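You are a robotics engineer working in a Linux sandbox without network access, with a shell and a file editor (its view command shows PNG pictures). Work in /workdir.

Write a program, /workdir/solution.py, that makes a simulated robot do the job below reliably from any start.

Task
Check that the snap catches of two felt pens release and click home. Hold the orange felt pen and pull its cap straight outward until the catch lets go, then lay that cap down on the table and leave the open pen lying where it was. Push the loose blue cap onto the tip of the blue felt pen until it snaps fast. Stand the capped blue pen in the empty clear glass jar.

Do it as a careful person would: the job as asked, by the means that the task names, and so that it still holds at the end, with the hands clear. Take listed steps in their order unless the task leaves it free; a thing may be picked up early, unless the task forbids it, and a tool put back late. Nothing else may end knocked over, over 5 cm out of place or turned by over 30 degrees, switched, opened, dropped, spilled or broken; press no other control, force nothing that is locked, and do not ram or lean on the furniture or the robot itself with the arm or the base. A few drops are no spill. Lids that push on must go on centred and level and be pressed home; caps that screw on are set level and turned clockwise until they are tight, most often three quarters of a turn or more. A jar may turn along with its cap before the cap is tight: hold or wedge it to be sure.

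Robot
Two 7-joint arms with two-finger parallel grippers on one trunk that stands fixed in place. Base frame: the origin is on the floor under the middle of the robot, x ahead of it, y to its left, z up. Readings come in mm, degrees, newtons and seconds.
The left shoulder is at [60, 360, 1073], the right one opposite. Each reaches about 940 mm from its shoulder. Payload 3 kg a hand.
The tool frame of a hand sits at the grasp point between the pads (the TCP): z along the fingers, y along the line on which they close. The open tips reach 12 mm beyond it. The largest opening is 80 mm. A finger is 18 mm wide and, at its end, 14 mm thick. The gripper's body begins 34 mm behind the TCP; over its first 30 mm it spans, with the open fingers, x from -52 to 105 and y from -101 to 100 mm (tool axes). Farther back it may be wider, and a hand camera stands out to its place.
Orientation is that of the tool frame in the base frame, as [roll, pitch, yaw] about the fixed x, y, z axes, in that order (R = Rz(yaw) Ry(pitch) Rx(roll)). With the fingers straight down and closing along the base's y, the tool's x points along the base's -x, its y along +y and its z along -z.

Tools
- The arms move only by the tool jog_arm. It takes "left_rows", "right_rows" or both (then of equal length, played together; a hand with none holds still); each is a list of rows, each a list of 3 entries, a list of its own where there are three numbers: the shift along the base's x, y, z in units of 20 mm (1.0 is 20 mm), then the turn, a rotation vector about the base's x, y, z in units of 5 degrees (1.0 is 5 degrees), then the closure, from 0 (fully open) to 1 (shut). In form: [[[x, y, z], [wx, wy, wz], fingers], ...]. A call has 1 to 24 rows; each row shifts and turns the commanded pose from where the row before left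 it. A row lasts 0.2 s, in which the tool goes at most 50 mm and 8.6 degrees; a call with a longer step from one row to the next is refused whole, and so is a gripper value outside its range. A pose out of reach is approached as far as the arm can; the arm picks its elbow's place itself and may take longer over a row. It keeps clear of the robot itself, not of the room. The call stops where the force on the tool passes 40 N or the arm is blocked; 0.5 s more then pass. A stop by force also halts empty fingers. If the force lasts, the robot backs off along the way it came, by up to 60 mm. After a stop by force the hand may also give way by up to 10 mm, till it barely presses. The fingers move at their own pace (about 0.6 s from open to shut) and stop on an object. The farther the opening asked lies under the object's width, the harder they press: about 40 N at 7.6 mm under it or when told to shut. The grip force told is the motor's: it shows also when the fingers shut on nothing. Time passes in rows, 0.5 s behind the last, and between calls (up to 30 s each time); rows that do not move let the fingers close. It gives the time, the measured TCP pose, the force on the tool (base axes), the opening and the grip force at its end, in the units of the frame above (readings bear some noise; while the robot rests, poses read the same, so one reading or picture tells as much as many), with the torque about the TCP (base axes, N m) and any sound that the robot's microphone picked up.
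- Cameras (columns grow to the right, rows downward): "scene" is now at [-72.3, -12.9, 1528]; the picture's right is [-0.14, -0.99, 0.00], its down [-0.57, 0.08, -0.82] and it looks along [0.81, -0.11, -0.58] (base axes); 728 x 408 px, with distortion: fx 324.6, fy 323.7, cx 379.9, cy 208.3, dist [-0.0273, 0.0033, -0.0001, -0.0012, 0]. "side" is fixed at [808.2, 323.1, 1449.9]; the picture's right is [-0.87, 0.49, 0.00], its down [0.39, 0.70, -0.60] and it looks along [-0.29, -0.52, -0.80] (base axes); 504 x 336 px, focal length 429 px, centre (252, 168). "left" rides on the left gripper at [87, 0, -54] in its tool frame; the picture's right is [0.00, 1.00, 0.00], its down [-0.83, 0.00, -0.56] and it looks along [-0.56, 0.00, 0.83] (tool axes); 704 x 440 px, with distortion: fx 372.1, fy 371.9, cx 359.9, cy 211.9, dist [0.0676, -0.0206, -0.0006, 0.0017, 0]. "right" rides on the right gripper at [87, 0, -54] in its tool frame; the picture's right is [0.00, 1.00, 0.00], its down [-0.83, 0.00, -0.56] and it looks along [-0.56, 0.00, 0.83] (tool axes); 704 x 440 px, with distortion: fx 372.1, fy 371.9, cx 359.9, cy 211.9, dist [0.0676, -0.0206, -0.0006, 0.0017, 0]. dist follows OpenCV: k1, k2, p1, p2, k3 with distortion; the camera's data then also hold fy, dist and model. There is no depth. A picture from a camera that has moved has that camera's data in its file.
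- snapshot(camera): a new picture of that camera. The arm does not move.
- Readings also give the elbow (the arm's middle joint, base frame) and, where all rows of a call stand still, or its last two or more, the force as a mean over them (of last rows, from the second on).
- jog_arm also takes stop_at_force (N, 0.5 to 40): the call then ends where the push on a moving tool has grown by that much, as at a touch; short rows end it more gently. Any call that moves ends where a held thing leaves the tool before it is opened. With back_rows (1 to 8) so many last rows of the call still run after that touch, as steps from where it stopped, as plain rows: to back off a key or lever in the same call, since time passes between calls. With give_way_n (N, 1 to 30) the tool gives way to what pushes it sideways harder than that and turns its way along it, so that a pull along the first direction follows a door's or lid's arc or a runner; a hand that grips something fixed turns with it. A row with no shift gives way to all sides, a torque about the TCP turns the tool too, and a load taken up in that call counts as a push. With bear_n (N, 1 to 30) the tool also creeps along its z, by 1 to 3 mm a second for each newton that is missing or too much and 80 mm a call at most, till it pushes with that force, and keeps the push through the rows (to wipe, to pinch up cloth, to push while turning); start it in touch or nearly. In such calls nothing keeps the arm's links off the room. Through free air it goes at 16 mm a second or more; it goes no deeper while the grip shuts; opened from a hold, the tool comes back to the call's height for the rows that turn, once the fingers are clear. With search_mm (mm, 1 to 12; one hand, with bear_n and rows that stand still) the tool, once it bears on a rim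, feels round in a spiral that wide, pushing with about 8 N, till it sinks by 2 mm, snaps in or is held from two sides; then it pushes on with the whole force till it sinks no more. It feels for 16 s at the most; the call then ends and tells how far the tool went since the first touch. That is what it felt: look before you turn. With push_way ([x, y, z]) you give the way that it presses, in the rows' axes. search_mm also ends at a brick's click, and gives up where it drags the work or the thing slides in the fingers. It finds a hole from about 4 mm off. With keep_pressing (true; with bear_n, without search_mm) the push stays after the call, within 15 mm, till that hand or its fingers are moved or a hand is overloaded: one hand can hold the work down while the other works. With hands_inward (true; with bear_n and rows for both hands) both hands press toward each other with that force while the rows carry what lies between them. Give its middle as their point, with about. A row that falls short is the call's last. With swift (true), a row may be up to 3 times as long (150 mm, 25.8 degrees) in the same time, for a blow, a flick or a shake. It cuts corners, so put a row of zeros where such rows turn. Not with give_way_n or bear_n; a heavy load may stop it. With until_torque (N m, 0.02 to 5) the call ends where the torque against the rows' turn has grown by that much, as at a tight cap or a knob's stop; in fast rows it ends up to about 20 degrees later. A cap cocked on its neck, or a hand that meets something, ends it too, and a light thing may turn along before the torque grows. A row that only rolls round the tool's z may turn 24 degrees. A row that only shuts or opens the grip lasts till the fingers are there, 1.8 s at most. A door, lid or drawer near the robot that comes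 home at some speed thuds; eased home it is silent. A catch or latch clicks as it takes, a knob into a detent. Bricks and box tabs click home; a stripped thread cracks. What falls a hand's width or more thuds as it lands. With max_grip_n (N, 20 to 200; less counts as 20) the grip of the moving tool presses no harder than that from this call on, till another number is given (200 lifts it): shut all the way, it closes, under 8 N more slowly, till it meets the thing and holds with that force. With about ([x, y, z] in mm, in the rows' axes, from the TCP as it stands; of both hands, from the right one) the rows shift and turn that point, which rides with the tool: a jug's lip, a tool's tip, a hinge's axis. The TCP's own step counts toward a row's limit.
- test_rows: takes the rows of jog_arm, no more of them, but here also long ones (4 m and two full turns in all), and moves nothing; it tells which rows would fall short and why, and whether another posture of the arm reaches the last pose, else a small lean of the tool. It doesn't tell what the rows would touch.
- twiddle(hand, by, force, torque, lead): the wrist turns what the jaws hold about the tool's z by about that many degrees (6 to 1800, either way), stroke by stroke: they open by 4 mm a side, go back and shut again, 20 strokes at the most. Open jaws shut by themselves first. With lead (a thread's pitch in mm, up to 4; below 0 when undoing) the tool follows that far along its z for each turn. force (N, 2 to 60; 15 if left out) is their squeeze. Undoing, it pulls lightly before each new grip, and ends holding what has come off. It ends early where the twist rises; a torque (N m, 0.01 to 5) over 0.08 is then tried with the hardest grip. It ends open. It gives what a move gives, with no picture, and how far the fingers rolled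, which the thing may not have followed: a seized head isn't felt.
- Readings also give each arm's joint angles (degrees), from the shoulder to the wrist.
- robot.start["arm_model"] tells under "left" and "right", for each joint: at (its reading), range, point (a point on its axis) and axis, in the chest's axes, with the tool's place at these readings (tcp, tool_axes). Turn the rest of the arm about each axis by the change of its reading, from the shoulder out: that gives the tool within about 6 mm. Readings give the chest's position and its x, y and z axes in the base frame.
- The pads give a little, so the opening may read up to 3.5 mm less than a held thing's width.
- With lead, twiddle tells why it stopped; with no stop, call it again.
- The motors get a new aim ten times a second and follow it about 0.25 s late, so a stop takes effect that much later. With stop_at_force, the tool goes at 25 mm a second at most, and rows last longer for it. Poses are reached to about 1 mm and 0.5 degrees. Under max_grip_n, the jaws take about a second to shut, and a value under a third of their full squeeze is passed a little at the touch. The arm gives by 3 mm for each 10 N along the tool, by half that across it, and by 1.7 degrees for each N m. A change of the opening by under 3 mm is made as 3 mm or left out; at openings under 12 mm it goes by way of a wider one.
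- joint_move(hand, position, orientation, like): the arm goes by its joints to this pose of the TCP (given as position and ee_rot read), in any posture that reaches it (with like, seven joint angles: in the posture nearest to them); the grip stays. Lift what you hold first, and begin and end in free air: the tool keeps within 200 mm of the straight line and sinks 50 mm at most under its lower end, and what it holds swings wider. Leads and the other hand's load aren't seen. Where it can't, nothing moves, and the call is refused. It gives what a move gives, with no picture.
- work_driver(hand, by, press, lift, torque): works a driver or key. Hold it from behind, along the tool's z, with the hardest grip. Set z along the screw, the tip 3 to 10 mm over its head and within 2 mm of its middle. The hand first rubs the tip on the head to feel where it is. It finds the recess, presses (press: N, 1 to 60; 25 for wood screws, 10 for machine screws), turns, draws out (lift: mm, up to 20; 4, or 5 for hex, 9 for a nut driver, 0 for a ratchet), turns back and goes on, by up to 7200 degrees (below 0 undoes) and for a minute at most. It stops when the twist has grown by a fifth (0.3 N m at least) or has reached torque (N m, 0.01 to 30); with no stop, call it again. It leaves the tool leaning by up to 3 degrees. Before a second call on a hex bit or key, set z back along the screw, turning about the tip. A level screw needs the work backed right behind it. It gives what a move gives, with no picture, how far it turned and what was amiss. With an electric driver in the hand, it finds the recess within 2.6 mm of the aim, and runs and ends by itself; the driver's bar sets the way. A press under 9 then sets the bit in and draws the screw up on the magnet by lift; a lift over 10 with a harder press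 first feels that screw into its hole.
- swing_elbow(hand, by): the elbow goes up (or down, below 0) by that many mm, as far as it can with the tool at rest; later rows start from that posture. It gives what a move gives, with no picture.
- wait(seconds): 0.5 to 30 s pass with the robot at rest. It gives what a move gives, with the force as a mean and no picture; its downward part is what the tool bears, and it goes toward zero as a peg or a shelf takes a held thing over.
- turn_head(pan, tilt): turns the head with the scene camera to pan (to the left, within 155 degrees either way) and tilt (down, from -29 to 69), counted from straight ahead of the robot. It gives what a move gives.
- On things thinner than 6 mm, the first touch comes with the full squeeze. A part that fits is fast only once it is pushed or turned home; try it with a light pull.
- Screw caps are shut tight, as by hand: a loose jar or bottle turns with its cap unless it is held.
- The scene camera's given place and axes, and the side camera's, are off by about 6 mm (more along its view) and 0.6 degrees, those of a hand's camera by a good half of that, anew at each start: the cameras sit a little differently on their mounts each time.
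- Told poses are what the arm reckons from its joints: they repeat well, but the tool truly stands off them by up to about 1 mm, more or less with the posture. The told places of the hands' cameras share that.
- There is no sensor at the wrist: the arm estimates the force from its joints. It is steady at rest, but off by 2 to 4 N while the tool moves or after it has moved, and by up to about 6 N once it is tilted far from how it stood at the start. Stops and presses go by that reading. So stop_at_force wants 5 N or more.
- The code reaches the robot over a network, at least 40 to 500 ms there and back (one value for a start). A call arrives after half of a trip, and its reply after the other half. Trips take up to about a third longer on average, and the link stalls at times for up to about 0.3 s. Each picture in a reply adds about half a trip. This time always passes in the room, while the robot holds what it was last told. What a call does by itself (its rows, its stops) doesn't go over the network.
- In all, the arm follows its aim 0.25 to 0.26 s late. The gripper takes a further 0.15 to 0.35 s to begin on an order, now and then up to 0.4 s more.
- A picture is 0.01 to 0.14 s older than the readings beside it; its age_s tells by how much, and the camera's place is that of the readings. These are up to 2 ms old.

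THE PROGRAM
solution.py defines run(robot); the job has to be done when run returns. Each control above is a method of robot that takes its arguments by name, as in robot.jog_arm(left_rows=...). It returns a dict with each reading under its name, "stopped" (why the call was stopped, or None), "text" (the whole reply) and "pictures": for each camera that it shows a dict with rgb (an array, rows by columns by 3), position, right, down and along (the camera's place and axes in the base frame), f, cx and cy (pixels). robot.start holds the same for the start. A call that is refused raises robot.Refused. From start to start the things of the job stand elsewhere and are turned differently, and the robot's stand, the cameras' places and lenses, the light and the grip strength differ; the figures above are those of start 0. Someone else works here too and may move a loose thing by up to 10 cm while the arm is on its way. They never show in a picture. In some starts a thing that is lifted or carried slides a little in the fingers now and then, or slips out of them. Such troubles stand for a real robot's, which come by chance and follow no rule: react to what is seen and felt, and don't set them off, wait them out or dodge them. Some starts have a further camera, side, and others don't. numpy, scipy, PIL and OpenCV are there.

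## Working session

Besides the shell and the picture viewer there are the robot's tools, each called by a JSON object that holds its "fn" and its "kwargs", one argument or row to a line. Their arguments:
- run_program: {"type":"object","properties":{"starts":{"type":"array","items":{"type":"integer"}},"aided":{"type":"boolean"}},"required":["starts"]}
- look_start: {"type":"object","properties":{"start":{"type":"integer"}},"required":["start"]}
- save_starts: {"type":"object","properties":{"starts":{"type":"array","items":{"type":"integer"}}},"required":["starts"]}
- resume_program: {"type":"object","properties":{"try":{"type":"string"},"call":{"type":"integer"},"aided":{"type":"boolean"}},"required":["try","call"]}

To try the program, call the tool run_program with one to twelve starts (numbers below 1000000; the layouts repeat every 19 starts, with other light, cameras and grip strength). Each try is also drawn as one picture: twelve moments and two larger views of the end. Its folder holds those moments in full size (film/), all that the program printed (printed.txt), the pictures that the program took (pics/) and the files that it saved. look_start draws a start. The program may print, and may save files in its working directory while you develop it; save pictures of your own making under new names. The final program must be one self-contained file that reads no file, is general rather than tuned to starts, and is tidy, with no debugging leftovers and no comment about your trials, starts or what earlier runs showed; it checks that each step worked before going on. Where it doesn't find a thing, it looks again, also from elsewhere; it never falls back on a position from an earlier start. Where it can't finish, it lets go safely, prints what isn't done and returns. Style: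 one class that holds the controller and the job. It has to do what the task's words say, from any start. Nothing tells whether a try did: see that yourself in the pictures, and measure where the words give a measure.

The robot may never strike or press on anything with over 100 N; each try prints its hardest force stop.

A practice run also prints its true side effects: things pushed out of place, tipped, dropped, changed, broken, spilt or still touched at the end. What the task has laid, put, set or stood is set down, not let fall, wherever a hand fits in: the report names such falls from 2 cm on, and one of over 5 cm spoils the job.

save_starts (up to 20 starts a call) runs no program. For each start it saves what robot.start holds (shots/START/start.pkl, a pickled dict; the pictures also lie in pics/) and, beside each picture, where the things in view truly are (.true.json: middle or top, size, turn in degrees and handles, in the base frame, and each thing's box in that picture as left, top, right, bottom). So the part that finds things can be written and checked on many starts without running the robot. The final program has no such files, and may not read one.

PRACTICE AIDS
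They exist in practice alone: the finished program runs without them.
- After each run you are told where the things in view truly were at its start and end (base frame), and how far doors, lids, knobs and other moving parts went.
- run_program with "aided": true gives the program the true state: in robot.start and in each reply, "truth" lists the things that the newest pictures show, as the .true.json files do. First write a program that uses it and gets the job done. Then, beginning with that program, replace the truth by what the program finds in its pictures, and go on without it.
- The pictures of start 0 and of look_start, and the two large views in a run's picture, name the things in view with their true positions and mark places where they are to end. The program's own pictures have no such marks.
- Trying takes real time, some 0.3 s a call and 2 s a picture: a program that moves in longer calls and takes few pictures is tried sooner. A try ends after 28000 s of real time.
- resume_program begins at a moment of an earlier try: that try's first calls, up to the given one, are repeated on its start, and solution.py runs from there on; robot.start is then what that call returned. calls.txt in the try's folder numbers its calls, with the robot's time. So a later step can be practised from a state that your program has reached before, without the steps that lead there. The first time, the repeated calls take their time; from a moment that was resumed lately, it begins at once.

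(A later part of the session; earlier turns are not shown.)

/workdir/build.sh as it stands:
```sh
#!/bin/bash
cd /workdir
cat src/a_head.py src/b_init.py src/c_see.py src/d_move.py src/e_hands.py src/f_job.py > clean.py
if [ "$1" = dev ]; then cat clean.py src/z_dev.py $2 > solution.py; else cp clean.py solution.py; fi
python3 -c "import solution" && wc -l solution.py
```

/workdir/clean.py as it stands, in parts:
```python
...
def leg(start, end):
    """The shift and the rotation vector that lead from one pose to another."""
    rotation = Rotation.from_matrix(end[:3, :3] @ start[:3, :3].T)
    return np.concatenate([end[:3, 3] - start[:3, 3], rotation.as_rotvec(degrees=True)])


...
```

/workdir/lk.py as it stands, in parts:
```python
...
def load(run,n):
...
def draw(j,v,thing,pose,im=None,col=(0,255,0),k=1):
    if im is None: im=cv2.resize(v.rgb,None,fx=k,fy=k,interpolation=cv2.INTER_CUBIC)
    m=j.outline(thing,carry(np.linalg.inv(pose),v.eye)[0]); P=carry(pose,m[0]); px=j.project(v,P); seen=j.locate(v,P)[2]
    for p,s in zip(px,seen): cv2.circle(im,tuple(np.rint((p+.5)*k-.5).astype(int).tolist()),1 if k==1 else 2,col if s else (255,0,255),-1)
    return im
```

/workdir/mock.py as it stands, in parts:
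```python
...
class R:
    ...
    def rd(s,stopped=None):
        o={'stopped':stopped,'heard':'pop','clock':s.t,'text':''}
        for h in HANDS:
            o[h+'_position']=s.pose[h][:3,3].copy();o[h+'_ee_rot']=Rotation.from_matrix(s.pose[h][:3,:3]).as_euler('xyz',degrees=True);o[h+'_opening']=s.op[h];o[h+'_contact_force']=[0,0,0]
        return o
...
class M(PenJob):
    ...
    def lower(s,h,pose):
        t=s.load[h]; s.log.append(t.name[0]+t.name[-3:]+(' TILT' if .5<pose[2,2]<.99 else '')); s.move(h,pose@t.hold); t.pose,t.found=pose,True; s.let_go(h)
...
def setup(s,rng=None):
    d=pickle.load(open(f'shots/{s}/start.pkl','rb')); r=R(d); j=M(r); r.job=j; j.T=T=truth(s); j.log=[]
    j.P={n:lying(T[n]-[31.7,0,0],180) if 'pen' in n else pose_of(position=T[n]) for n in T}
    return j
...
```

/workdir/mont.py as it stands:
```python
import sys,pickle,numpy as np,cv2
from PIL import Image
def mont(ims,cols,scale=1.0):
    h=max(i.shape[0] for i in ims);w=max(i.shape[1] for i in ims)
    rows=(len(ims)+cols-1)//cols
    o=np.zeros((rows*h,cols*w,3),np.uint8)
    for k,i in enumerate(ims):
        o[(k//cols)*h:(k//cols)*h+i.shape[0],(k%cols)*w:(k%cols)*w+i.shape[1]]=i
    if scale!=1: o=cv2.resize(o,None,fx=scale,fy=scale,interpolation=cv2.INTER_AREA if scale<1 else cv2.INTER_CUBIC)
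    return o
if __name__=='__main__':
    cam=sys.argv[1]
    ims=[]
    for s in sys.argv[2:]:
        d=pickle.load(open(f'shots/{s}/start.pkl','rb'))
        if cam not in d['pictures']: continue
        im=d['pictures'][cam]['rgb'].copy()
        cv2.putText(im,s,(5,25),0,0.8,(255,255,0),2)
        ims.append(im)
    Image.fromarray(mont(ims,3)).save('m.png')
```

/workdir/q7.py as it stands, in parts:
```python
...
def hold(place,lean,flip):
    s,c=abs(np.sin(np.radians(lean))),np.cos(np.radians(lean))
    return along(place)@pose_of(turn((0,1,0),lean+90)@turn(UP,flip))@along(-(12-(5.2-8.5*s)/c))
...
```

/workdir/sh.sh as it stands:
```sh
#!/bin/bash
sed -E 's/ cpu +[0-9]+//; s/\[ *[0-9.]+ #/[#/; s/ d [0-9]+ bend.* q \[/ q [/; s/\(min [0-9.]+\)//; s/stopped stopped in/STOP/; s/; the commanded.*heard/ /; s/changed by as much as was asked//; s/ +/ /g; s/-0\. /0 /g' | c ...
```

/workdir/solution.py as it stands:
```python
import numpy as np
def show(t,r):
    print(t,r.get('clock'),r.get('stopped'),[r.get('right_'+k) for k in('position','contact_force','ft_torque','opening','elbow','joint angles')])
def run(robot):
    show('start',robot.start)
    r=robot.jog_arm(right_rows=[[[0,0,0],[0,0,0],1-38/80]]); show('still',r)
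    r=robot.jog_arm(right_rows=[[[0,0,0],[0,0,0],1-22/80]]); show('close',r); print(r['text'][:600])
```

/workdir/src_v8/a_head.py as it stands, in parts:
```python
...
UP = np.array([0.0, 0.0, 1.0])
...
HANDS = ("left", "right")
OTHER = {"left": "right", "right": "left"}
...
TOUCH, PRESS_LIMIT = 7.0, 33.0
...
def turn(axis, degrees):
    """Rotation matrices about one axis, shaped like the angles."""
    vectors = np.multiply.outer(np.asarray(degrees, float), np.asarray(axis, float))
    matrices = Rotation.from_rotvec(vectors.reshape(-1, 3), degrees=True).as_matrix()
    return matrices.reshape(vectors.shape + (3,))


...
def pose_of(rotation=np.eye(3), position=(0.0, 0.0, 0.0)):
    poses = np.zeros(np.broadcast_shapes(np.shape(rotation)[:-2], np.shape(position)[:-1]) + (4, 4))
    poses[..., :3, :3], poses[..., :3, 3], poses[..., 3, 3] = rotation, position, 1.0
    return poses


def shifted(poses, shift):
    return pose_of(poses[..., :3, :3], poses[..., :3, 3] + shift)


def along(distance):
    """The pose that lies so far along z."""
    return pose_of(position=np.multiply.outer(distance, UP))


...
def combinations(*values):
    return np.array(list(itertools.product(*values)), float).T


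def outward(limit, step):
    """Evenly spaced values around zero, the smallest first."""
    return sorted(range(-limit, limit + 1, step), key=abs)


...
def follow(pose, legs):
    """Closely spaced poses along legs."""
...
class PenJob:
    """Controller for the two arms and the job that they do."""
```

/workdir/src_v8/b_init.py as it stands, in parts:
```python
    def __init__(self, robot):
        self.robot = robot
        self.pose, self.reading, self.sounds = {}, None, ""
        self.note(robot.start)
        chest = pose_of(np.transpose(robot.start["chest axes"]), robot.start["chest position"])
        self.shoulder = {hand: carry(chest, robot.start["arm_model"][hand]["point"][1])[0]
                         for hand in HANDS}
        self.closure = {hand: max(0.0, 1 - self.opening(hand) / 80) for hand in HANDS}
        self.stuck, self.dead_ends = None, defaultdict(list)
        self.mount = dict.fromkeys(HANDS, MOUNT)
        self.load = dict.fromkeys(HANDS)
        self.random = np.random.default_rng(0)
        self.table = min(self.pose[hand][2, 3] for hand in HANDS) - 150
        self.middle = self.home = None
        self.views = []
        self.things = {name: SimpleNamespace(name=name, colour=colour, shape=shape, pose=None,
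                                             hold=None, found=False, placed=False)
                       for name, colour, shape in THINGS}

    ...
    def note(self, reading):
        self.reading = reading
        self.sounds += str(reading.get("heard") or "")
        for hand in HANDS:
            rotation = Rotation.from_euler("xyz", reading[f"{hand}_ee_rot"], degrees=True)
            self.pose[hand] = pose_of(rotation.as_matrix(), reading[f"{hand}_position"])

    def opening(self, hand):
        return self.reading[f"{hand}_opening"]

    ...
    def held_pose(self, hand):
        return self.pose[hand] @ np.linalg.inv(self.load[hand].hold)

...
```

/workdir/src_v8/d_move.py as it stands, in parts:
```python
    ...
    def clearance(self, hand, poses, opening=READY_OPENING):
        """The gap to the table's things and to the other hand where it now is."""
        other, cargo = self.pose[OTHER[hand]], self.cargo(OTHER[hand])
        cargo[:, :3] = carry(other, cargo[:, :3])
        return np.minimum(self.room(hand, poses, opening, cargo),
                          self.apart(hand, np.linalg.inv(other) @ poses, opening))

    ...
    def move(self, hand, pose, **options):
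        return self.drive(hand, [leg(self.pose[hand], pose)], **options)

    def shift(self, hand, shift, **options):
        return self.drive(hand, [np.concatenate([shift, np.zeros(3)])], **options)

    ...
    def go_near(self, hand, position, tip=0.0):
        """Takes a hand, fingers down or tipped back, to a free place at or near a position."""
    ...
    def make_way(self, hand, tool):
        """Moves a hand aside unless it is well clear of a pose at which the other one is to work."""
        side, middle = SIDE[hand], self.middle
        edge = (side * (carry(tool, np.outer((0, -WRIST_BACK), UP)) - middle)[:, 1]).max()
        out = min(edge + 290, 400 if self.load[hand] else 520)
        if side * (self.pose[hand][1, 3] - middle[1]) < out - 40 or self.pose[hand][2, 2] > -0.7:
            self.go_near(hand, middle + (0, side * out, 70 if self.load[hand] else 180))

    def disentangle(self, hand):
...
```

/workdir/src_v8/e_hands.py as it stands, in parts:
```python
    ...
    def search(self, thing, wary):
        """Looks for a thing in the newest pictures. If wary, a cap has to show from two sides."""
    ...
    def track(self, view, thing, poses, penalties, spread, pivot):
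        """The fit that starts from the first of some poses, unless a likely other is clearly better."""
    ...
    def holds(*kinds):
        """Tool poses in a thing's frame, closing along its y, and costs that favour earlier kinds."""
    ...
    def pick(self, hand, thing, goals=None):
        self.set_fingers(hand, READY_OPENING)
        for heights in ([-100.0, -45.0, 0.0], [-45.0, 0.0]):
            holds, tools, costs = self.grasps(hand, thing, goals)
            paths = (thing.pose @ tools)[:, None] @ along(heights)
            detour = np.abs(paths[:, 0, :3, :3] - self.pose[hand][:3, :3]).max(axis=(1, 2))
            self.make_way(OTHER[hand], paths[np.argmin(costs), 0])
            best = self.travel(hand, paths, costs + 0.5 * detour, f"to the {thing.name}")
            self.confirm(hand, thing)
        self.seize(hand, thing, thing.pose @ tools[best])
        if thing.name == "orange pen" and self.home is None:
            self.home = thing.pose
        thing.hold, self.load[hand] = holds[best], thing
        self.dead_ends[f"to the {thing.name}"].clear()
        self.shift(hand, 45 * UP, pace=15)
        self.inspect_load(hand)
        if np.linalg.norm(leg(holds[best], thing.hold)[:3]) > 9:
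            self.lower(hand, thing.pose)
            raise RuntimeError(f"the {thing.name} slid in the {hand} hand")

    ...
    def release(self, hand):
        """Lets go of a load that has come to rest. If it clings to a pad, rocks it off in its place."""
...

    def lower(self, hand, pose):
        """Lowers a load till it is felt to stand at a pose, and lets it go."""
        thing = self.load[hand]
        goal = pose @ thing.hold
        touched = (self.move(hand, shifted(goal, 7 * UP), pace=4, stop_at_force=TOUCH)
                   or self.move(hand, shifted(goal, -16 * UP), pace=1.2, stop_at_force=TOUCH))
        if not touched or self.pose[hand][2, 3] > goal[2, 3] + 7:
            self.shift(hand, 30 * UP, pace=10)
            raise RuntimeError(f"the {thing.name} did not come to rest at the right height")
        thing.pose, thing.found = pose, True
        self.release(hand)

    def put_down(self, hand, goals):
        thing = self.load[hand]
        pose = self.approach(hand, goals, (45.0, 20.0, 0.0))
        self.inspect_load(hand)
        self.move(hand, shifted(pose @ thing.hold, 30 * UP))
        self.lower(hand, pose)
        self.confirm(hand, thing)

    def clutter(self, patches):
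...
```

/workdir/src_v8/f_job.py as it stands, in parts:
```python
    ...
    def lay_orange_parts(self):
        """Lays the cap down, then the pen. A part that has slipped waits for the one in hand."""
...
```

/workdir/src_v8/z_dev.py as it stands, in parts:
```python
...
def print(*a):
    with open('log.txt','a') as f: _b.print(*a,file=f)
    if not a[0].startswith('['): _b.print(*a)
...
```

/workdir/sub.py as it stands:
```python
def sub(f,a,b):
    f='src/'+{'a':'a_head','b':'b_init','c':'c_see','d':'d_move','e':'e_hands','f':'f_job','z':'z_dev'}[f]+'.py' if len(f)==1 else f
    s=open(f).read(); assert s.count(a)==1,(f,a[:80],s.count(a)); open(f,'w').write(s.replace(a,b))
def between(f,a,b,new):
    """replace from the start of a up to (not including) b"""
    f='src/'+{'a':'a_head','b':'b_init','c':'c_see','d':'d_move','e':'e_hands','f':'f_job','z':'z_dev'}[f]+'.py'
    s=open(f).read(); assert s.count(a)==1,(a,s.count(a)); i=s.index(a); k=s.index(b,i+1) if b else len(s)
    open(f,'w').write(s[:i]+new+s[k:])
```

```bash
cd /workdir; ./build.sh; cat lk.py t4.py; cat q8.py | head -40; cat mock.py | head -80
```

```text
1593 solution.py
import pickle,glob,sys,os,numpy as np
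from types import SimpleNamespace as NS
from PIL import Image
exec(open('clean.py').read())
np.set_printoptions(suppress=True,linewidth=200)
def load(run,n):
    f=f'{run}/look{n:03d}.pkl'; d=pickle.load(open(f,'rb'))
    j=PenJob.__new__(PenJob); j.__dict__.update(d['state']); j.reading=d['reading']; j.views=[]
    st=pickle.load(open('shots/0/start.pkl','rb'))
    j.shoulder={h:np.array([60,360*SIDE[h],1073.]) for h in HANDS}
    pics=sorted(glob.glob(f'{run}/pics/*_{d["hand"]}.png')); looks=[g for g in sorted(glob.glob(f'{run}/look*.pkl')) if pickle.load(open(g,'rb'))['hand']==d['hand']]
    pic=dict(d['pic']); pic['rgb']=np.array(Image.open(pics[1+looks.index(f)]).convert('RGB'))
    v=j.view_of(d['hand'],pic); v.rgb=pic['rgb']
    return j,v,d
def draw(j,v,thing,pose,im=None,col=(0,255,0),k=1):
    if im is None: im=cv2.resize(v.rgb,None,fx=k,fy=k,interpolation=cv2.INTER_CUBIC)
    m=j.outline(thing,carry(np.linalg.inv(pose),v.eye)[0]); P=carry(pose,m[0]); px=j.project(v,P); seen=j.locate(v,P)[2]
    for p,s in zip(px,seen): cv2.circle(im,tuple(np.rint((p+.5)*k-.5).astype(int).tolist()),1 if k==1 else 2,col if s else (255,0,255),-1)
    return im
from lk import *
from mont import mont
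import sys
# usage: t4.py cols scale run:n ...
ims=[]
for a in sys.argv[3:]:
    r,n=a.split(':'); r=glob.glob(f'runs/{r}')[0]
    j,v,d=load(r,int(n)); im=v.rgb.copy()
    for t in j.things.values():
        h=j.holder(t)
        if h: draw(j,v,t,j.held_pose(h),im,(255,255,0))
        elif t.pose is not None and t in j.resting(): draw(j,v,t,t.pose,im)
    cv2.putText(im,a+' '+d['hand'],(5,20),0,0.6,(255,255,0),2); ims.append(im)
Image.fromarray(mont(ims,int(sys.argv[1]),float(sys.argv[2]))).save('m.png')
from lk import *
from mont import mont
ims=[]
for n in (61,67,77):
    j,v,d=load('runs/029_start127',n); h=d['hand']; t=j.load[h]
    print(n,h,t.hold[:3,3].round(1),t.hold[:3,2].round(2),j.held_pose(h)[:3,3].round(1),(np.linalg.inv(MOUNT)@j.mount[h])[:3,3].round(1),d['reading'][h+'_opening'])
    ims.append(draw(j,v,t,j.held_pose(h),col=(255,255,0))[130:,180:540])
for f in sorted(glob.glob('runs/033_start127/pics/*_right.png'))[-1:]+sorted(glob.glob('runs/033_start127/pics/*_left.png'))[-1:]:
    print(f); ims.append(np.array(Image.open(f).convert('RGB'))[130:,180:540])
Image.fromarray(mont(ims,3,1.2)).save('m.png')
import sys,pickle,json,glob,time,numpy as np
from types import SimpleNamespace as NS
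exec(open('clean.py').read())
np.set_printoptions(suppress=True,linewidth=200)
def truth(s):
    T={}
    for f in glob.glob(f'shots/{s}/pics/*.true.json'):
        for t in json.load(open(f))['things']:
            if t['name']=='felt pen': T['orange pen' if t['centre'][1]>0 else 'blue pen']=np.array(t['centre'])
            if 'top' in t: T['jar']=np.array(t['top'])-[0,0,4]
    T['blue cap']=T['blue pen']+[-16,70,-7]
    return T
class R:
    class Refused(Exception): pass
    def __init__(s,d):
        s.start=d; s.pose={h:pose_of(Rotation.from_euler('xyz',d[h+'_ee_rot'],degrees=True).as_matrix(),d[h+'_position']) for h in HANDS}
        s.op={h:80. for h in HANDS}; s.t=0; s.calls=0
    def rd(s,stopped=None):
        o={'stopped':stopped,'heard':'pop','clock':s.t,'text':''}
        for h in HANDS:
            o[h+'_position']=s.pose[h][:3,3].copy();o[h+'_ee_rot']=Rotation.from_matrix(s.pose[h][:3,:3]).as_euler('xyz',degrees=True);o[h+'_opening']=s.op[h];o[h+'_contact_force']=[0,0,0]
        return o
    def jog_arm(s,**k):
        s.calls+=1
        for h in HANDS:
            for sh,w,c in k.get(h+'_rows',[]):
                assert np.linalg.norm(sh)*20<=50 and np.linalg.norm(w)*5<=8.6
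                s.pose[h]=pose_of(turn(np.array(w)*5,1)@s.pose[h][:3,:3],s.pose[h][:3,3]+np.array(sh)*20); s.op[h]=max(13,80*(1-c)); s.t+=.2
        s.t+=.8
        return s.rd('touch' if k.get('stop_at_force') and np.linalg.norm(sh)*20<1.3 else None)
    def joint_move(s,hand,position,orientation,like):
        s.pose[hand]=pose_of(FINGERS_DOWN,position); return s.rd()
    def test_rows(s,**k):
        h=list(k)[0][:-5]; P=follow(s.pose[h],[np.r_[np.array(a)*20,np.array(b)*5] for a,b,c in k[h+'_rows']])
        d,b,r=s.job.wrist(h,P)
        return {'text':'every row is in reach' if d.max()<719 and np.abs(r).max()<163 else 'short'}
class M(PenJob):
    def look(s,h): return NS(eye=(s.pose[h]@MOUNT)[:3,3])
    def find_table(s):
        s.table=720.; s.middle=(s.T['orange pen']+s.T['blue pen'])/2-[0,0,7]
    def search(s,t,wary):
        if t.pose is None: t.pose=s.P[t.name]
        t.found=True; return True
    def confirm(s,h,t): pass
    def inspect_load(s,h,v=None): return 1
    def sight(s,h,v): return s.held_pose(OTHER[h])
    def raise_elbow(s,h): pass
    def regrip(s,*a): s.log.append('PASS'); return super().regrip(*a)
    def is_hollow(s,v,end):
        h=s.holder(s.things['blue cap']); P=s.held_pose(h)
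        if not getattr(s,'mouthed',0):
            s.mouthed=1; r=bool(s.random.random()<.5); s.log.append('hollow' if r else 'CLOSED'); return r
        return np.allclose(P,end)
    def rating(s,*a): return 1
    def likeness(s,*a): return 1,1
    def is_there(s,*a): return True
    def free_spots(s,*a): s.views=[]; p,c=super().free_spots(*a); return p,c-20
    def press_home(s,h,seat): s.move(h,seat@s.load[h].hold); s.sounds='snap'
    def lower(s,h,pose):
        t=s.load[h]; s.log.append(t.name[0]+t.name[-3:]+(' TILT' if .5<pose[2,2]<.99 else '')); s.move(h,pose@t.hold); t.pose,t.found=pose,True; s.let_go(h)
    def hand_over(s,t,k,g=None):
        s.log.append('HANDOVER'); return super().hand_over(t,k,g)
    def travel(s,h,paths,costs,purpose):
        r=super().travel(h,paths,costs,purpose)
        if 'free' not in purpose:
            w=s.wrist(h,s.pose[h]); s.log.append(f'{h[0]}:{costs[r]:.0f}')
            if V: print('  ',h,purpose,f'cost {costs[r]:.1f} (min {costs.min():.1f})',s.pose[h][:3,3].round(),'z',s.pose[h][:3,2].round(2),'x',s.pose[h][:3,0].round(2),f'd {w[0]:.0f} bend {w[1]:.0f} q7 {w[2]-45:.0f}')
        return r
V=False
def setup(s,rng=None):
    d=pickle.load(open(f'shots/{s}/start.pkl','rb')); r=R(d); j=M(r); r.job=j; j.T=T=truth(s); j.log=[]
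    j.P={n:lying(T[n]-[31.7,0,0],180) if 'pen' in n else pose_of(position=T[n]) for n in T}
    return j
if __name__=='__main__':
    V='v' in sys.argv
    for s in [int(a) for a in sys.argv[1:] if a.isdigit()]:
        j=setup(s); t=time.time(); j.run(); print(s,' '.join(j.log),f'sim {j.robot.t:.0f}s calls {j.robot.calls} cpu {time.time()-t:.0f}s',flush=True)
```

```bash
cd /workdir; cat > q9.py <<'E'
import re,glob,collections
rows=[]
for f in sorted(glob.glob('runs/02[2389]_*/log.txt')):
    for l in open(f):
        m=re.search(r'#(\d+).*inspect (\w+) (\w+ \w+) sup ([\d.]+) change \[(.*?)\]',l)
        if m: rows.append((f.split('/')[1],int(m[1]),m[3],float(m[4]),m[5]))
import numpy as np
s=np.array([r[3] for r in rows]); print(len(s),np.histogram(s,[0,.1,.3,.4,.5,.6,.7,.8,1.01])[0])
for r in rows:
    if r[3]<.56: print(r)
E
python3 q9.py
```

```text
715 [  0   0   5   1   9  56 124 520]
('022_start108', 57, 'orange pen', 0.39, '-1.2  0.1 -1.1 -0.2 -0.9 -0.4')
('023_start22', 128, 'blue pen', 0.51, ' 0.5  0.1 -0.2 -0.   0.1 -0.2')
('023_start3', 166, 'blue pen', 0.51, '-0.  -0.   0.  -0.  -0.1  0. ')
('028_start117', 219, 'blue pen', 0.55, ' 0.  -0.  -0.   0.  -0.3 -0. ')
('028_start122', 45, 'orange cap', 0.5, '-0.  -0.1 -0.4  0.   0.2 -0. ')
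('029_start127', 61, 'orange cap', 0.33, '-5.7  0.1 -5.3 -0.   0.5  0. ')
('029_start127', 67, 'orange cap', 0.33, '-0.4 -0.   0.3 -0.  -0.2  0. ')
('029_start127', 77, 'orange pen', 0.31, '-0.3  0.  -4.5 -0.   2.1 -0. ')
('029_start127', 90, 'orange cap', 0.33, '-1.9  0.   1.8 -0.  -0.   0. ')
('029_start127', 110, 'orange cap', 0.44, '-0.3 -0.   1.8 -0.  -0.9  0. ')
```

```bash
cd /workdir; cat > q10.py <<'E'
from lk import *
from mont import mont
import time
ims=[]
for run,n in (('029_start127',61),('029_start127',67),('029_start127',110),('029_start127',77),('022_start108',57),('028_start122',45)):
    j,v,d=load('runs/'+run,n); h=d['hand']; t=j.load[h]
    x, z, swung = combinations(outward(18, 3), outward(9, 3) + [12, 15, 18, 21], outward(120, 8))
    slips = pose_of(turn((0, 1, 0), swung), np.column_stack([x, 0 * x, z]))
    t0=time.time()
    pose, support = j.track(v, t, j.pose[h] @ slips @ np.linalg.inv(t.hold), np.hypot(x, z) / 150 + np.abs(swung) / 1000, (4, 0.6, 4, 0.6, 6), t.hold[2, 3])
    print(run,n,t.name,round(support,2),leg(np.linalg.inv(t.hold),np.linalg.inv(j.pose[h])@pose).round(1),round(time.time()-t0,1))
    im=draw(j,v,t,j.held_pose(h),col=(255,0,0)); im=draw(j,v,t,pose,im)
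    ims.append(im[130:,180:540])
Image.fromarray(mont(ims,3,1.2)).save('m.png')
E
python3 q10.py
```

```text
029_start127 61 orange cap 0.33 [-7.7  0.2 -2.1 -0.  -7.   0.1] 0.2
029_start127 67 orange cap 0.33 [-0.4 -0.   0.4 -0.  -0.5  0. ] 0.2
029_start127 110 orange cap 0.39 [ 1.8 -0.1 -1.6  0.   7.1 -0. ] 0.2
029_start127 77 orange pen 0.36 [-1.1 -0.  -3.7  0.  12.3  0. ] 0.4
022_start108 57 orange pen 0.53 [ 5.5  0.1 -5.7 -0.2  8.2 -0.4] 0.4
028_start122 45 orange cap 0.5 [-0.  -0.1 -0.4  0.   0.3 -0. ] 0.2
```

View /workdir/m.png

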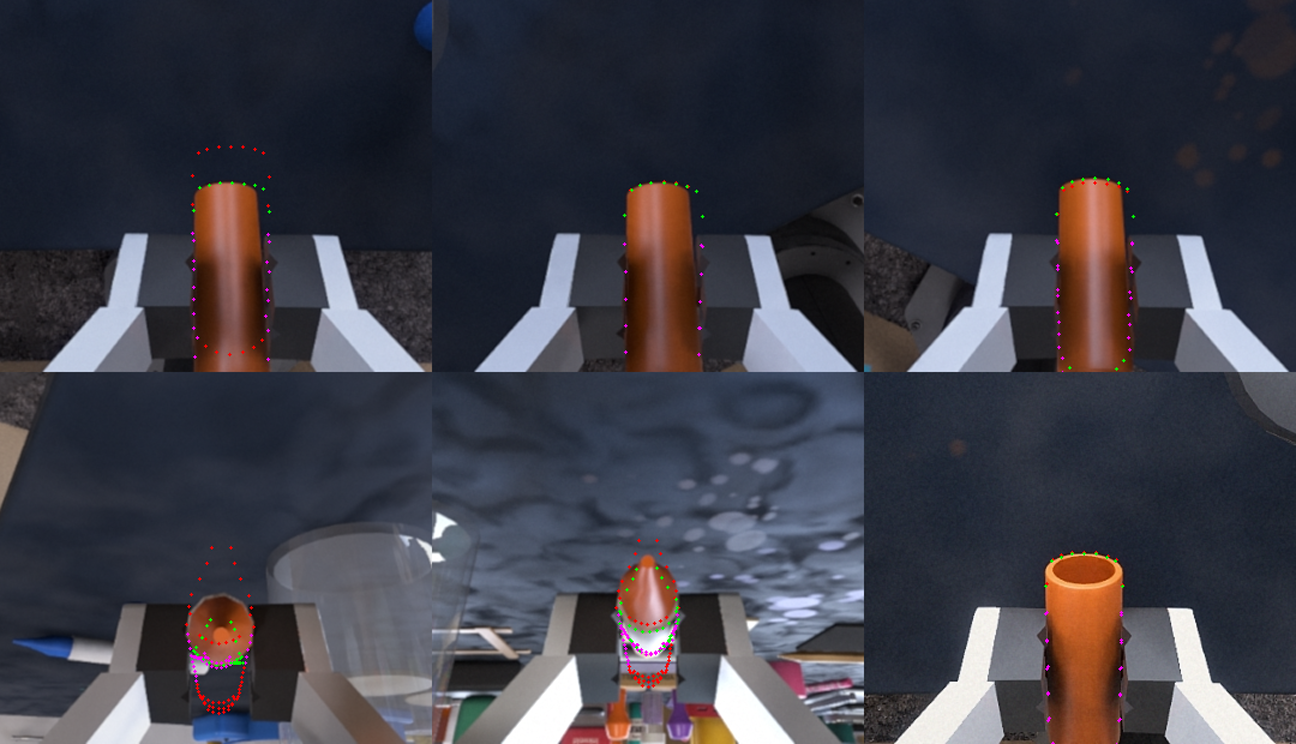

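```bash
cd /workdir; cat > ed9.py <<'E'
from sub import *
between('e','    def lower(self, hand, pose):','    def put_down(self','''    def lower(self, hand, pose):
        """Lowers a load till it is felt to stand at a pose, and lets it go.

        One that touches too early twice sits askew in the fingers; it is left there, to be taken anew.
        """
        thing = self.load[hand]
        goal = pose @ thing.hold
        touched = (self.move(hand, shifted(goal, 7 * UP), pace=4, stop_at_force=TOUCH)
                   or self.move(hand, shifted(goal, -16 * UP), pace=1.2, stop_at_force=TOUCH))
        rests = touched and self.pose[hand][2, 3] < goal[2, 3] + 7
        if rests or touched and thing.askew:
            thing.pose, thing.found, thing.askew = pose, rests, False
            self.release(hand)
        else:
            thing.askew = touched
            self.shift(hand, 30 * UP, pace=10)
        if not rests:
            raise RuntimeError(f"the {thing.name} did not come to rest at the right height")

''')
sub('b','hold=None, found=False, placed=False)','hold=None, found=False, placed=False, askew=False)')
sub('d','''        if side * (self.pose[hand][1, 3] - middle[1]) < out - 40 or self.pose[hand][2, 2] > -0.7:
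            self.go_near(hand, middle + (0, side * out, 70 if self.load[hand] else 180))
''','''        if side * (self.pose[hand][1, 3] - middle[1]) > out - 40 and self.pose[hand][2, 2] < -0.7:
            return
        place = middle + (0, side * out, 70 if self.load[hand] else 180)
        try:
            self.go_near(hand, place)
        except RuntimeError:
            if self.stuck != hand:
                raise
            self.go_near(OTHER[hand], middle + (0, -side * 200, 180))  # it may be what bars the way
            self.go_near(hand, place)
            self.stuck = None
''')
E
python3 ed9.py; ./build.sh
cat > q11.py <<'E'
# make_way from the state of 029_start127 after the pull, on the mock robot
import sys
sys.argv=['x']
exec(open('mock.py').read().split("if __name__")[0])
V=True
j=setup(13); d=pickle.load(open('runs/029_start127/look035.pkl','rb')); j.__dict__.update(d['state'])
for t in j.things.values(): t.askew=False
pen,cap=j.things['orange pen'],j.things['orange cap']
P=j.held_pose('left'); 
j.robot.pose={h:j.pose[h].copy() for h in HANDS}
j.robot.pose['right']=j.pose['right']@along(35.); cap.hold=np.linalg.inv(P)@j.robot.pose['right']; j.robot.pose['right']=shifted(j.robot.pose['right'],60*P[:3,2])
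j.robot.op={'left':12.5,'right':15}; j.closure={'left':1,'right':1}; j.note(j.robot.rd()); pen.shape='open'; j.load['right']=cap
print(j.pose['left'][:3,3],j.pose['right'][:3,3])
dr=M.drive
def drive(s,h,legs,pace=40,**k): print('drive',h,pace,len(legs),round(float(s.clearance(h,follow(s.pose[h],legs),s.opening(h)).min()),1)); return dr(s,h,legs,pace,**k)
M.drive=drive
j.lay_orange_parts(); print(j.log,j.stuck)
E
python3 q11.py
```

```text
1609 solution.py
[632.2 -10.3 866.4] [598.81717611 -24.02004757 956.60630699]
drive right 25 3 10.7
drive left 25 4 32.2Traceback (most recent call last):
  File "/workdir/q11.py", line 17, in <module>
    j.lay_orange_parts(); print(j.log,j.stuck)
    ~~~~~~~~~~~~~~~~~~^^
  File "<string>", line 1396, in lay_orange_parts
  File "<string>", line 1144, in put_down
  File "<string>", line 1121, in approach
  File "<string>", line 64, in travel
  File "<string>", line 804, in travel
RuntimeError: the right hand found no way to set the orange cap down
```

```bash
cd /workdir; sed -i 's/^j.lay_orange_parts().*/d2=pickle.load(open("runs\/029_start127\/look061.pkl","rb")); print(cap.hold.round(2),d2["state"]["things"]["orange cap"].hold.round(2)); cap.hold=d2["state"]["things"]["orange cap"].hold\ntr=M.travel\ndef travel(s,h,p,c,u): print(h,u,np.sort(c)[:5].round(1),s.pose[h][:3,3].round(),s.pose[h][:3,0].round(2),np.round(s.wrist(h,s.pose[h]))); return tr(s,h,p,c,u)\nM.travel=travel\nj.lay_orange_parts(); print(j.log,j.stuck)/' q11.py; python3 q11.py 2>&1 | tail -30
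```

```text
[632.2 -10.3 866.4] [598.81717611 -24.02004757 956.60630699]
[[ 0.33  0.26 -0.91  9.55]
 [ 0.08 -0.97 -0.25  2.59]
 [-0.94  0.01 -0.34 25.52]
 [ 0.    0.    0.    1.  ]] [[-0.34  0.    0.94 -8.98]
 [ 0.    1.    0.    0.  ]
 [-0.94  0.   -0.34 26.27]
 [ 0.    0.    0.    1.  ]]
left to a free place [0.  1.2 1.2 2.4 2.4] [632. -10. 866.] [-0.4  -0.3   0.87] [553.  72.  94.]
right to a free place [0.  1.2 1.2 2.4 2.4] [599. -24. 957.] [ 0.29 -0.38 -0.88] [456.  58. -76.]
drive right 25 3 11.8
left to a free place [0.  1.2 1.2 2.4 2.4] [632. -10. 866.] [-0.4  -0.3   0.87] [553.  72.  94.]
drive left 25 4 32.2
right to set the orange cap down [3.7 4.  4.1 4.3 4.6] [ 671. -200.  900.] [-1. -0.  0.] [544.  79.  60.]
drive right 25 5 30.7
   right to set the orange cap down cost 3.7 (min 3.7) [602. -15. 781.] z [ 0.34 -0.   -0.94] x [ 0.94 -0.    0.34] d 514 bend 48 q7 -136
drive right 40 1 40.5
drive right 40 1 14.3
drive right 40 1 -1.4
drive right 15 1 11.1
right to a free place [0.  1.2 1.2 2.4 2.4] [581. -15. 793.] [0.94 0.   0.34] [495.  49. -90.]
drive right 40 5 48.9
left to set the orange pen down [2.5 2.6 3.1 3.6 3.7] [671. 275. 790.] [-1.  0.  0.] [534.  68.  53.]
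drive left 25 2 17.0
   left to set the orange pen down cost 2.5 (min 2.5) [646. 144. 780.] z [ 0.35  0.02 -0.94] x [-0.93 -0.05 -0.35] d 492 bend 44 q7 33
drive left 40 1 9.2
drive left 40 1 9.2
drive left 40 1 -0.6
drive left 15 1 10.0
['r:4', 'ocap', 'l:2', 'open'] None
```

```bash
cd /workdir; python3 - <<'E'
from sub import *
sub('e','thing.pose, thing.found, thing.askew = pose, rests, False','thing.pose, thing.found = pose, rests')
sub('e','thing.hold, self.load[hand] = holds[best], thing','thing.hold, thing.askew, self.load[hand] = holds[best], False, thing')
E
cat > src/y_skew.py <<'E'

_pull=PenJob.pull_cap_off
def _p(self):
    _pull(self)
    k=int(abs(self.robot.start['left_position'][0])*10)%4
    for n,a in (('orange cap',(45,-45,30,-60)[k]),('orange pen',(14,-14,-18,18)[k])):
        t=self.things[n]; t.hold=t.hold@along(6.)@pose_of(turn((0,1,0),a))@along(-6.); t.blind=True
        t.hold=t.hold@along(-3.)
        print('skewed',n,a)
PenJob.pull_cap_off=_p
_ins=PenJob.inspect_load
PenJob.inspect_load=lambda self,h,v=None: 0. if getattr(self.load[h],'blind',0) else _ins(self,h,v)
_pk=PenJob.pick
def _k(self,h,t,*a): t.blind=False; return _pk(self,h,t,*a)
PenJob.pick=_k
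E
./build.sh dev src/y_skew.py
```

```text
1690 solution.py
```

{"fn": "run_program", "kwargs": {
  "starts": [127,0,8,11]
}}

```text
start 127: the program ran to its end; ended at 449 s after 327 calls; force stops 0; side effects: felt pen/cap on the floor; felt pen was pushed out of place; picture: runs/035_start127/film.png
truly, at the start (base frame, mm): felt pen middle [666.0, 146.0, 727.0], turned -90.0 degrees; felt pen middle [666.0, -150.0, 727.0], turned -90.0 degrees; water jar top [705.0, 42.0, 724.0], turned 72.0 degrees; felt pen lid middle [615.0, 144.0, 728.0], turned -90.0 degrees; water jar middle [705.0, 42.0, 762.0], turned 72.0 degrees; felt pen lid middle [650.0, -80.0, 739.0], turned -90.0 degrees; spin art machine on-off key middle [863.0, -371.0, 755.0], slid to -0.0 (shut 0.0, open 4.0)
truly, at the end (base frame, mm): felt pen middle [630.0, 99.0, 727.0], turned -180.0 degrees; felt pen middle [666.0, -150.0, 727.0], turned -90.0 degrees; water jar top [705.0, 42.0, 724.0], turned 72.0 degrees; felt pen lid middle [650.0, -80.0, 739.0], turned -90.0 degrees; water jar middle [705.0, 42.0, 762.0], turned 72.0 degrees; scratch art board middle [892.0, 340.0, 721.0], turned -90.0 degrees; blank plywood gift tag middle [880.0, 168.0, 721.0], turned -90.0 degrees; ink pad middle [972.0, 168.0, 726.0], turned -90.0 degrees; clay slug middle [1020.0, 300.0, 735.0], turned -90.0 degrees; clay slug middle [1020.0, 248.0, 735.0], turned -90.0 degrees; wet plaster plaque middle [884.0, 584.0, 724.0], turned -90.0 degrees; wooden disc middle [896.0, -152.0, 722.0], turned -90.0 degrees; badge shell middle [1008.0, 440.0, 722.0], turned -90.0 degrees; rubber stamp middle [1040.0, 196.0, 752.0], turned -90.0 degrees; craft stick frame middle [920.0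, 0.0, 722.0], turned -90.0 degrees; rubber stamp middle [1040.0, 136.0, 752.0], turned -90.0 degrees
truly, parts that move: spin art machine on-off key slides from 0 (shut) to 4 (open) mm: -0 at the start, -0 to -0 on the way, -0 at the end; spin art machine turntable turns from 0 (shut) to 360 (open) degrees: 0 at the start, 0 to 0 on the way, 0 at the end; glue gun on-off key slides from 0 (shut) to 4 (open) mm: -0 at the start, -0 to -0 on the way, -0 at the end
skewed orange cap -60
skewed orange pen 18
Setback: the left hand found no way to a free place.
Setback: the right hand found no way to set the orange cap down.
Setback: the right hand found no way to set the orange cap down.
Setback: the right hand found no way to set the orange cap down.
Setback: the right hand found no way to set the orange cap down.
Setback: the right hand found no way to set the orange cap down.
Setback: the right hand found no way to set the orange cap down.
Setback: the right hand found no way to set the orange cap down.
Setback: the right hand found no way to set the orange cap down.
Setback: the right hand found no way to set the orange cap down.
Setback: the right hand found no way to set the orange cap down.
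Setback: the right hand found no way to set the orange cap down.
Setback: the right hand found no way to set the orange cap down.
Setback: the right hand found no way to set the orange cap down.
Setback: the right hand found no way to set the orange cap down.
Setback: the right hand found no way to set the orange cap down.
Setback: the right hand found no way to set the orange cap down.
Setback: the right hand found no way to set the orange cap down.
Setback: the right hand found no way to set the orange cap down.
Setback: the right hand found no way to set the orange cap down.
Not done: laying the orange cap down; laying the orange pen back; snapping the blue cap on; standing the blue pen in the jar.

start 0: the program ran to its end; ended at 321 s after 216 calls; force stops 0; side effects: none; picture: runs/035_start0/film.png
truly, at the start (base frame, mm): felt pen middle [666.0, 96.0, 727.0], turned -90.0 degrees; felt pen middle [666.0, -200.0, 727.0], turned -90.0 degrees; water jar top [740.0, -109.0, 724.0], turned -16.0 degrees; felt pen lid middle [615.0, 94.0, 728.0], turned -90.0 degrees; felt pen lid middle [650.0, -130.0, 739.0], turned -90.0 degrees; water jar middle [740.0, -109.0, 762.0], turned -16.0 degrees; blank plywood gift tag middle [880.0, 118.0, 721.0], turned -90.0 degrees
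truly, at the end (base frame, mm): felt pen middle [665.0, 87.0, 727.0], turned 93.0 degrees; felt pen middle [739.0, -107.0, 788.0], turned -130.0 degrees; water jar top [740.0, -109.0, 724.0], turned -16.0 degrees; felt pen lid middle [739.0, -107.0, 840.0], turned -106.0 degrees; felt pen lid middle [669.0, 157.0, 728.0], turned -60.0 degrees; water jar middle [740.0, -109.0, 762.0], turned -16.0 degrees; blank plywood gift tag middle [880.0, 118.0, 721.0], turned -90.0 degrees; wooden disc middle [896.0, -202.0, 722.0], turned -90.0 degrees
truly, parts that move: spin art machine on-off key slides from 0 (shut) to 4 (open) mm: -0 at the start, -0 to -0 on the way, -0 at the end; glue gun on-off key slides from 0 (shut) to 4 (open) mm: -0 at the start, -0 to -0 on the way, -0 at the end; spin art machine turntable turns from 0 (shut) to 360 (open) degrees: 0 at the start, 0 to 0 on the way, 0 at the end; glue gun trigger slides from 0 (shut) to 8 (open) mm: -0 at the start, -0 to -0 on the way, -0 at the end; spin art machine paint arm turns from 0 (shut) to 90 (open) degrees: 0 at the start, 0 to 0 on the way, 0 at the end; spin art machine red paint pump slides from 0 (shut) to 4 (open) mm: -0 at the start, -0 to -0 on the way, -0 at the end
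skewed orange cap 30
skewed orange pen -18
Setback: the orange cap did not come to rest at the right height.
Setback: the orange cap did not come to rest at the right height.
Setback: the orange pen did not come to rest at the right height.
The job is done.

start 8: the program ran to its end; ended at 326 s after 205 calls; force stops 0; side effects: none; picture: runs/035_start8/film.png
truly, at the start (base frame, mm): felt pen middle [666.0, 146.0, 727.0], turned -90.0 degrees; felt pen middle [666.0, -150.0, 727.0], turned -90.0 degrees; water jar top [698.0, 12.0, 724.0], turned -19.0 degrees; felt pen lid middle [650.0, -80.0, 739.0], turned -90.0 degrees; felt pen lid middle [615.0, 144.0, 728.0], turned -90.0 degrees; spin art machine on-off key middle [863.0, -371.0, 755.0], slid to -0.0 (shut 0.0, open 4.0); water jar middle [698.0, 12.0, 762.0], turned -19.0 degrees; wooden disc middle [896.0, -152.0, 722.0], turned -90.0 degrees; rechargeable cell middle [985.0, -239.0, 768.0], turned -90.0 degrees; spin art machine turntable middle [985.0, -365.0, 758.0], turned to 0.0 degrees (shut 0.0, open 360.0); spin art machine middle [967.0, -356.0, 769.0], turned -90.0 degrees
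truly, at the end (base frame, mm): felt pen middle [654.0, 154.0, 727.0], turned -88.0 degrees; felt pen middle [697.0, 14.0, 788.0], turned 29.0 degrees; water jar top [698.0, 12.0, 724.0], turned -19.0 degrees; felt pen lid middle [697.0, 14.0, 840.0], turned -106.0 degrees; felt pen lid middle [636.0, 61.0, 728.0], turned -89.0 degrees; water jar middle [698.0, 12.0, 762.0], turned -19.0 degrees; blank plywood gift tag middle [880.0, 168.0, 721.0], turned -90.0 degrees; wooden disc middle [896.0, -152.0, 722.0], turned -90.0 degrees
truly, parts that move: spin art machine on-off key slides from 0 (shut) to 4 (open) mm: -0 at the start, -0 to -0 on the way, -0 at the end; spin art machine turntable turns from 0 (shut) to 360 (open) degrees: 0 at the start, 0 to 0 on the way, 0 at the end; glue gun trigger slides from 0 (shut) to 8 (open) mm: -0 at the start, -0 to -0 on the way, -0 at the end; glue gun on-off key slides from 0 (shut) to 4 (open) mm: -0 at the start, -0 to -0 on the way, -0 at the end
skewed orange cap 30
skewed orange pen -18
Setback: the right hand's camera can't make out the orange pen.
Setback: the right hand's camera can't make out the orange pen.
The job is done.

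start 11: the program ran to its end; ended at 178 s after 143 calls; force stops 0; side effects: none; picture: runs/035_start11/film.png
truly, at the start (base frame, mm): felt pen middle [666.0, 146.0, 727.0], turned -90.0 degrees; felt pen middle [666.0, -150.0, 727.0], turned -90.0 degrees; water jar top [638.0, 12.0, 724.0], turned 167.0 degrees; felt pen lid middle [615.0, 144.0, 728.0], turned -90.0 degrees; felt pen lid middle [650.0, -80.0, 739.0], turned -90.0 degrees; water jar middle [638.0, 12.0, 762.0], turned 167.0 degrees; spin art machine on-off key middle [863.0, -371.0, 755.0], slid to -0.0 (shut 0.0, open 4.0); wooden disc middle [896.0, -152.0, 722.0], turned -90.0 degrees; rechargeable cell middle [985.0, -239.0, 768.0], turned -90.0 degrees; spin art machine turntable middle [985.0, -365.0, 758.0], turned to 0.0 degrees (shut 0.0, open 360.0); spin art machine middle [967.0, -356.0, 769.0], turned -90.0 degrees; wooden disc middle [996.0, -152.0, 722.0], turned -90.0 degrees; craft stick frame middle [920.0, 0.0, 722.0], turned -90.0 degrees
truly, at the end (base frame, mm): felt pen middle [674.0, 154.0, 727.0], turned -86.0 degrees; felt pen middle [636.0, 11.0, 788.0], turned 150.0 degrees; water jar top [638.0, 12.0, 724.0], turned 167.0 degrees; felt pen lid middle [636.0, 11.0, 840.0], turned 66.0 degrees; felt pen lid middle [602.0, 92.0, 728.0], turned 66.0 degrees; water jar middle [638.0, 12.0, 762.0], turned 167.0 degrees; blank plywood gift tag middle [880.0, 168.0, 721.0], turned -90.0 degrees; wooden disc middle [896.0, -152.0, 722.0], turned -90.0 degrees
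truly, parts that move: spin art machine on-off key slides from 0 (shut) to 4 (open) mm: -0 at the start, -0 to -0 on the way, -0 at the end; spin art machine turntable turns from 0 (shut) to 360 (open) degrees: 0 at the start, 0 to 0 on the way, 0 at the end; glue gun on-off key slides from 0 (shut) to 4 (open) mm: -0 at the start, -0 to -0 on the way, -0 at the end; glue gun trigger slides from 0 (shut) to 8 (open) mm: -0 at the start, -0 to -0 on the way, -0 at the end; spin art machine paint arm turns from 0 (shut) to 90 (open) degrees: 0 at the start, 0 to 0 on the way, 0 at the end
skewed orange cap 30
skewed orange pen -18
The job is done.
```

```bash
cd /workdir; cat runs/035_start127/log.txt | ./sh.sh 190 | sed -n '19,52p'; echo ...; tail -22 runs/035_start127/log.txt | ./sh.sh 190
```

```text
[#25] travel right to a free place cost 0.0 [ 671. -302. 899.] z [0 0. -1.] x [-1. 0 0.] q [ 1 24 5 113 -3 43 7]
[#28] travel left to meet the other cost 11.2 [633. -12. 866.] z [-0.12 -0.92 -0.37] x [-0.39 -0.3 0.87] q [-14 51 42 102 59 44 28]
[#31] travel right to the other's orange pen cost 6.9 [614. -78. 922.] z [ 0.13 0.92 -0.37] x [ 0.31 -0.39 -0.87] q [ -46 53 70 124 57 22 -152]
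[#32] inspect left orange pen sup 0.83 change [-0.4 -0.1 0.8 0.1 0.4 0.2] at [638.7 -20.8 844.3] ax [-0.33 0.05 0.94]
[#33] sight right [-0.7 -1.2 0.5 0.4 0.4 0.1] at [637.8 -21.8 844.8] ax [-0.32 0.04 0.95]
[#35] sight right [ 0.2 -1.4 -0.1 0.7 0.3 0.2] at [638.1 -21.8 844.7] ax [-0.32 0.04 0.95]
[#39] seized right 15.0 32.9 off [-0.1 0.3 0.1 0.3 -0.1 0.2]
[#40] stopped None heard pop
[#40] shift 40.0 [2.4, -1.5, 1.2] [-1.0, 1.4, -4.5]
skewed orange cap -60
skewed orange pen 18
[#41] >> put_down right
[#43] travel right to a free place cost 0.0 [ 670. -201. 901.] z [0 0 -1.] x [-1. 0. 0.] q [ 12 26 3 109 -2 45 16]
Setback: the left hand found no way to a free place.
[#43] >> recover
[#43] >> disentangle left
[#55] >> survey
[#55] >> put_down right
[#57] travel left to a free place cost 0.0 [671. 400. 790.] z [0 -0.01 -1. ] x [-1. 0. 0.] q [-14 37 10 112 -11 33 3]
Setback: the right hand found no way to set the orange cap down.
[#57] >> recover
[#57] >> disentangle right
[#64] >> survey
[#64] >> put_down right
[#66] travel left to a free place cost 0.0 [670. 400. 791.] z [ 0. 0. -1.] x [-1. 0 -0.] q [-15 36 11 113 -12 32 4]
Setback: the right hand found no way to set the orange cap down.
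[#66] >> recover
[#66] >> disentangle right
[#73] >> unload left
[#73] >> put_down left
[#75] travel left to set the orange pen down cost 1.8 [630. 121. 784.] z [0 -0.05 -1. ] x [ 0. 1. -0.05] q [ -3 41 25 111 -24 33 -53]
[#76] >> lower left
[#78] STOP row 13 (left hand): the force on the tool None
[#78] let go left [630.5 120.9 734.9] [0.0, -1.6, 0.3] [630.5 131.7 723.4]
...
[#295] >> disentangle right
[#302] >> survey
[#304] travel left to a free place cost 0.0 [556. 144. 967.] z [0 0. -1.] x [-1. 0 0.] q [-43 17 68 126 -21 50 38]
[#305] detect jar 1.0 at [702.5 42.1 766.6] ax [0 0. 1.]
[#305] detect orange pen 1.0 at [631.7 97. 727.9] ax [-0.01 1. 0. ]
[#305] detect blue pen 1.0 at [ 668.9 -152.8 728.1] ax [-1. 0 0.]
[#305] detect blue cap 1.0 at [652.6 -82.3 740.4] ax [0 0. 1.]
[#307] travel left to a free place cost 2.8 [ 588. -66. 1009.] z [0 0.01 -1. ] x [-0.86 -0.5 0 ] q [ 0 36 49 90 -29 68 86]
[#308] detect blue cap 1.0 at [652.6 -82.3 740.4] ax [0 0. 1.]
[#308] >> put_down right
[#310] travel left to a free place cost 0.0 [670. 436. 901.] z [ 0. 0 -1.] x [-1. 0. -0.] q [-53 35 49 111 -34 50 14]
Setback: the right hand found no way to set the orange cap down.
[#310] >> give_up
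[#310] >> recover
[#310] let go left [670.4 436.4 900.6] [0.9, -0.5, 0.4] 
[#311] >> disentangle right
[#318] >> unload right
[#318] >> put_down right
[#320] travel left to a free place cost 0.0 [670. 289. 902.] z [0 0. -1.] x [-1. 0. 0.] q [-38 34 48 111 -33 50 28]
[#324] let go right [ 537.3 -274. 718.9] [-0.1, 0.4, 1.1] [ 516.6 -274. 722.8]
[#325] stopped None heard thud
Not done: laying the orange cap down; laying the orange pen back; snapping the blue cap on; standing the blue pen in the jar.
```

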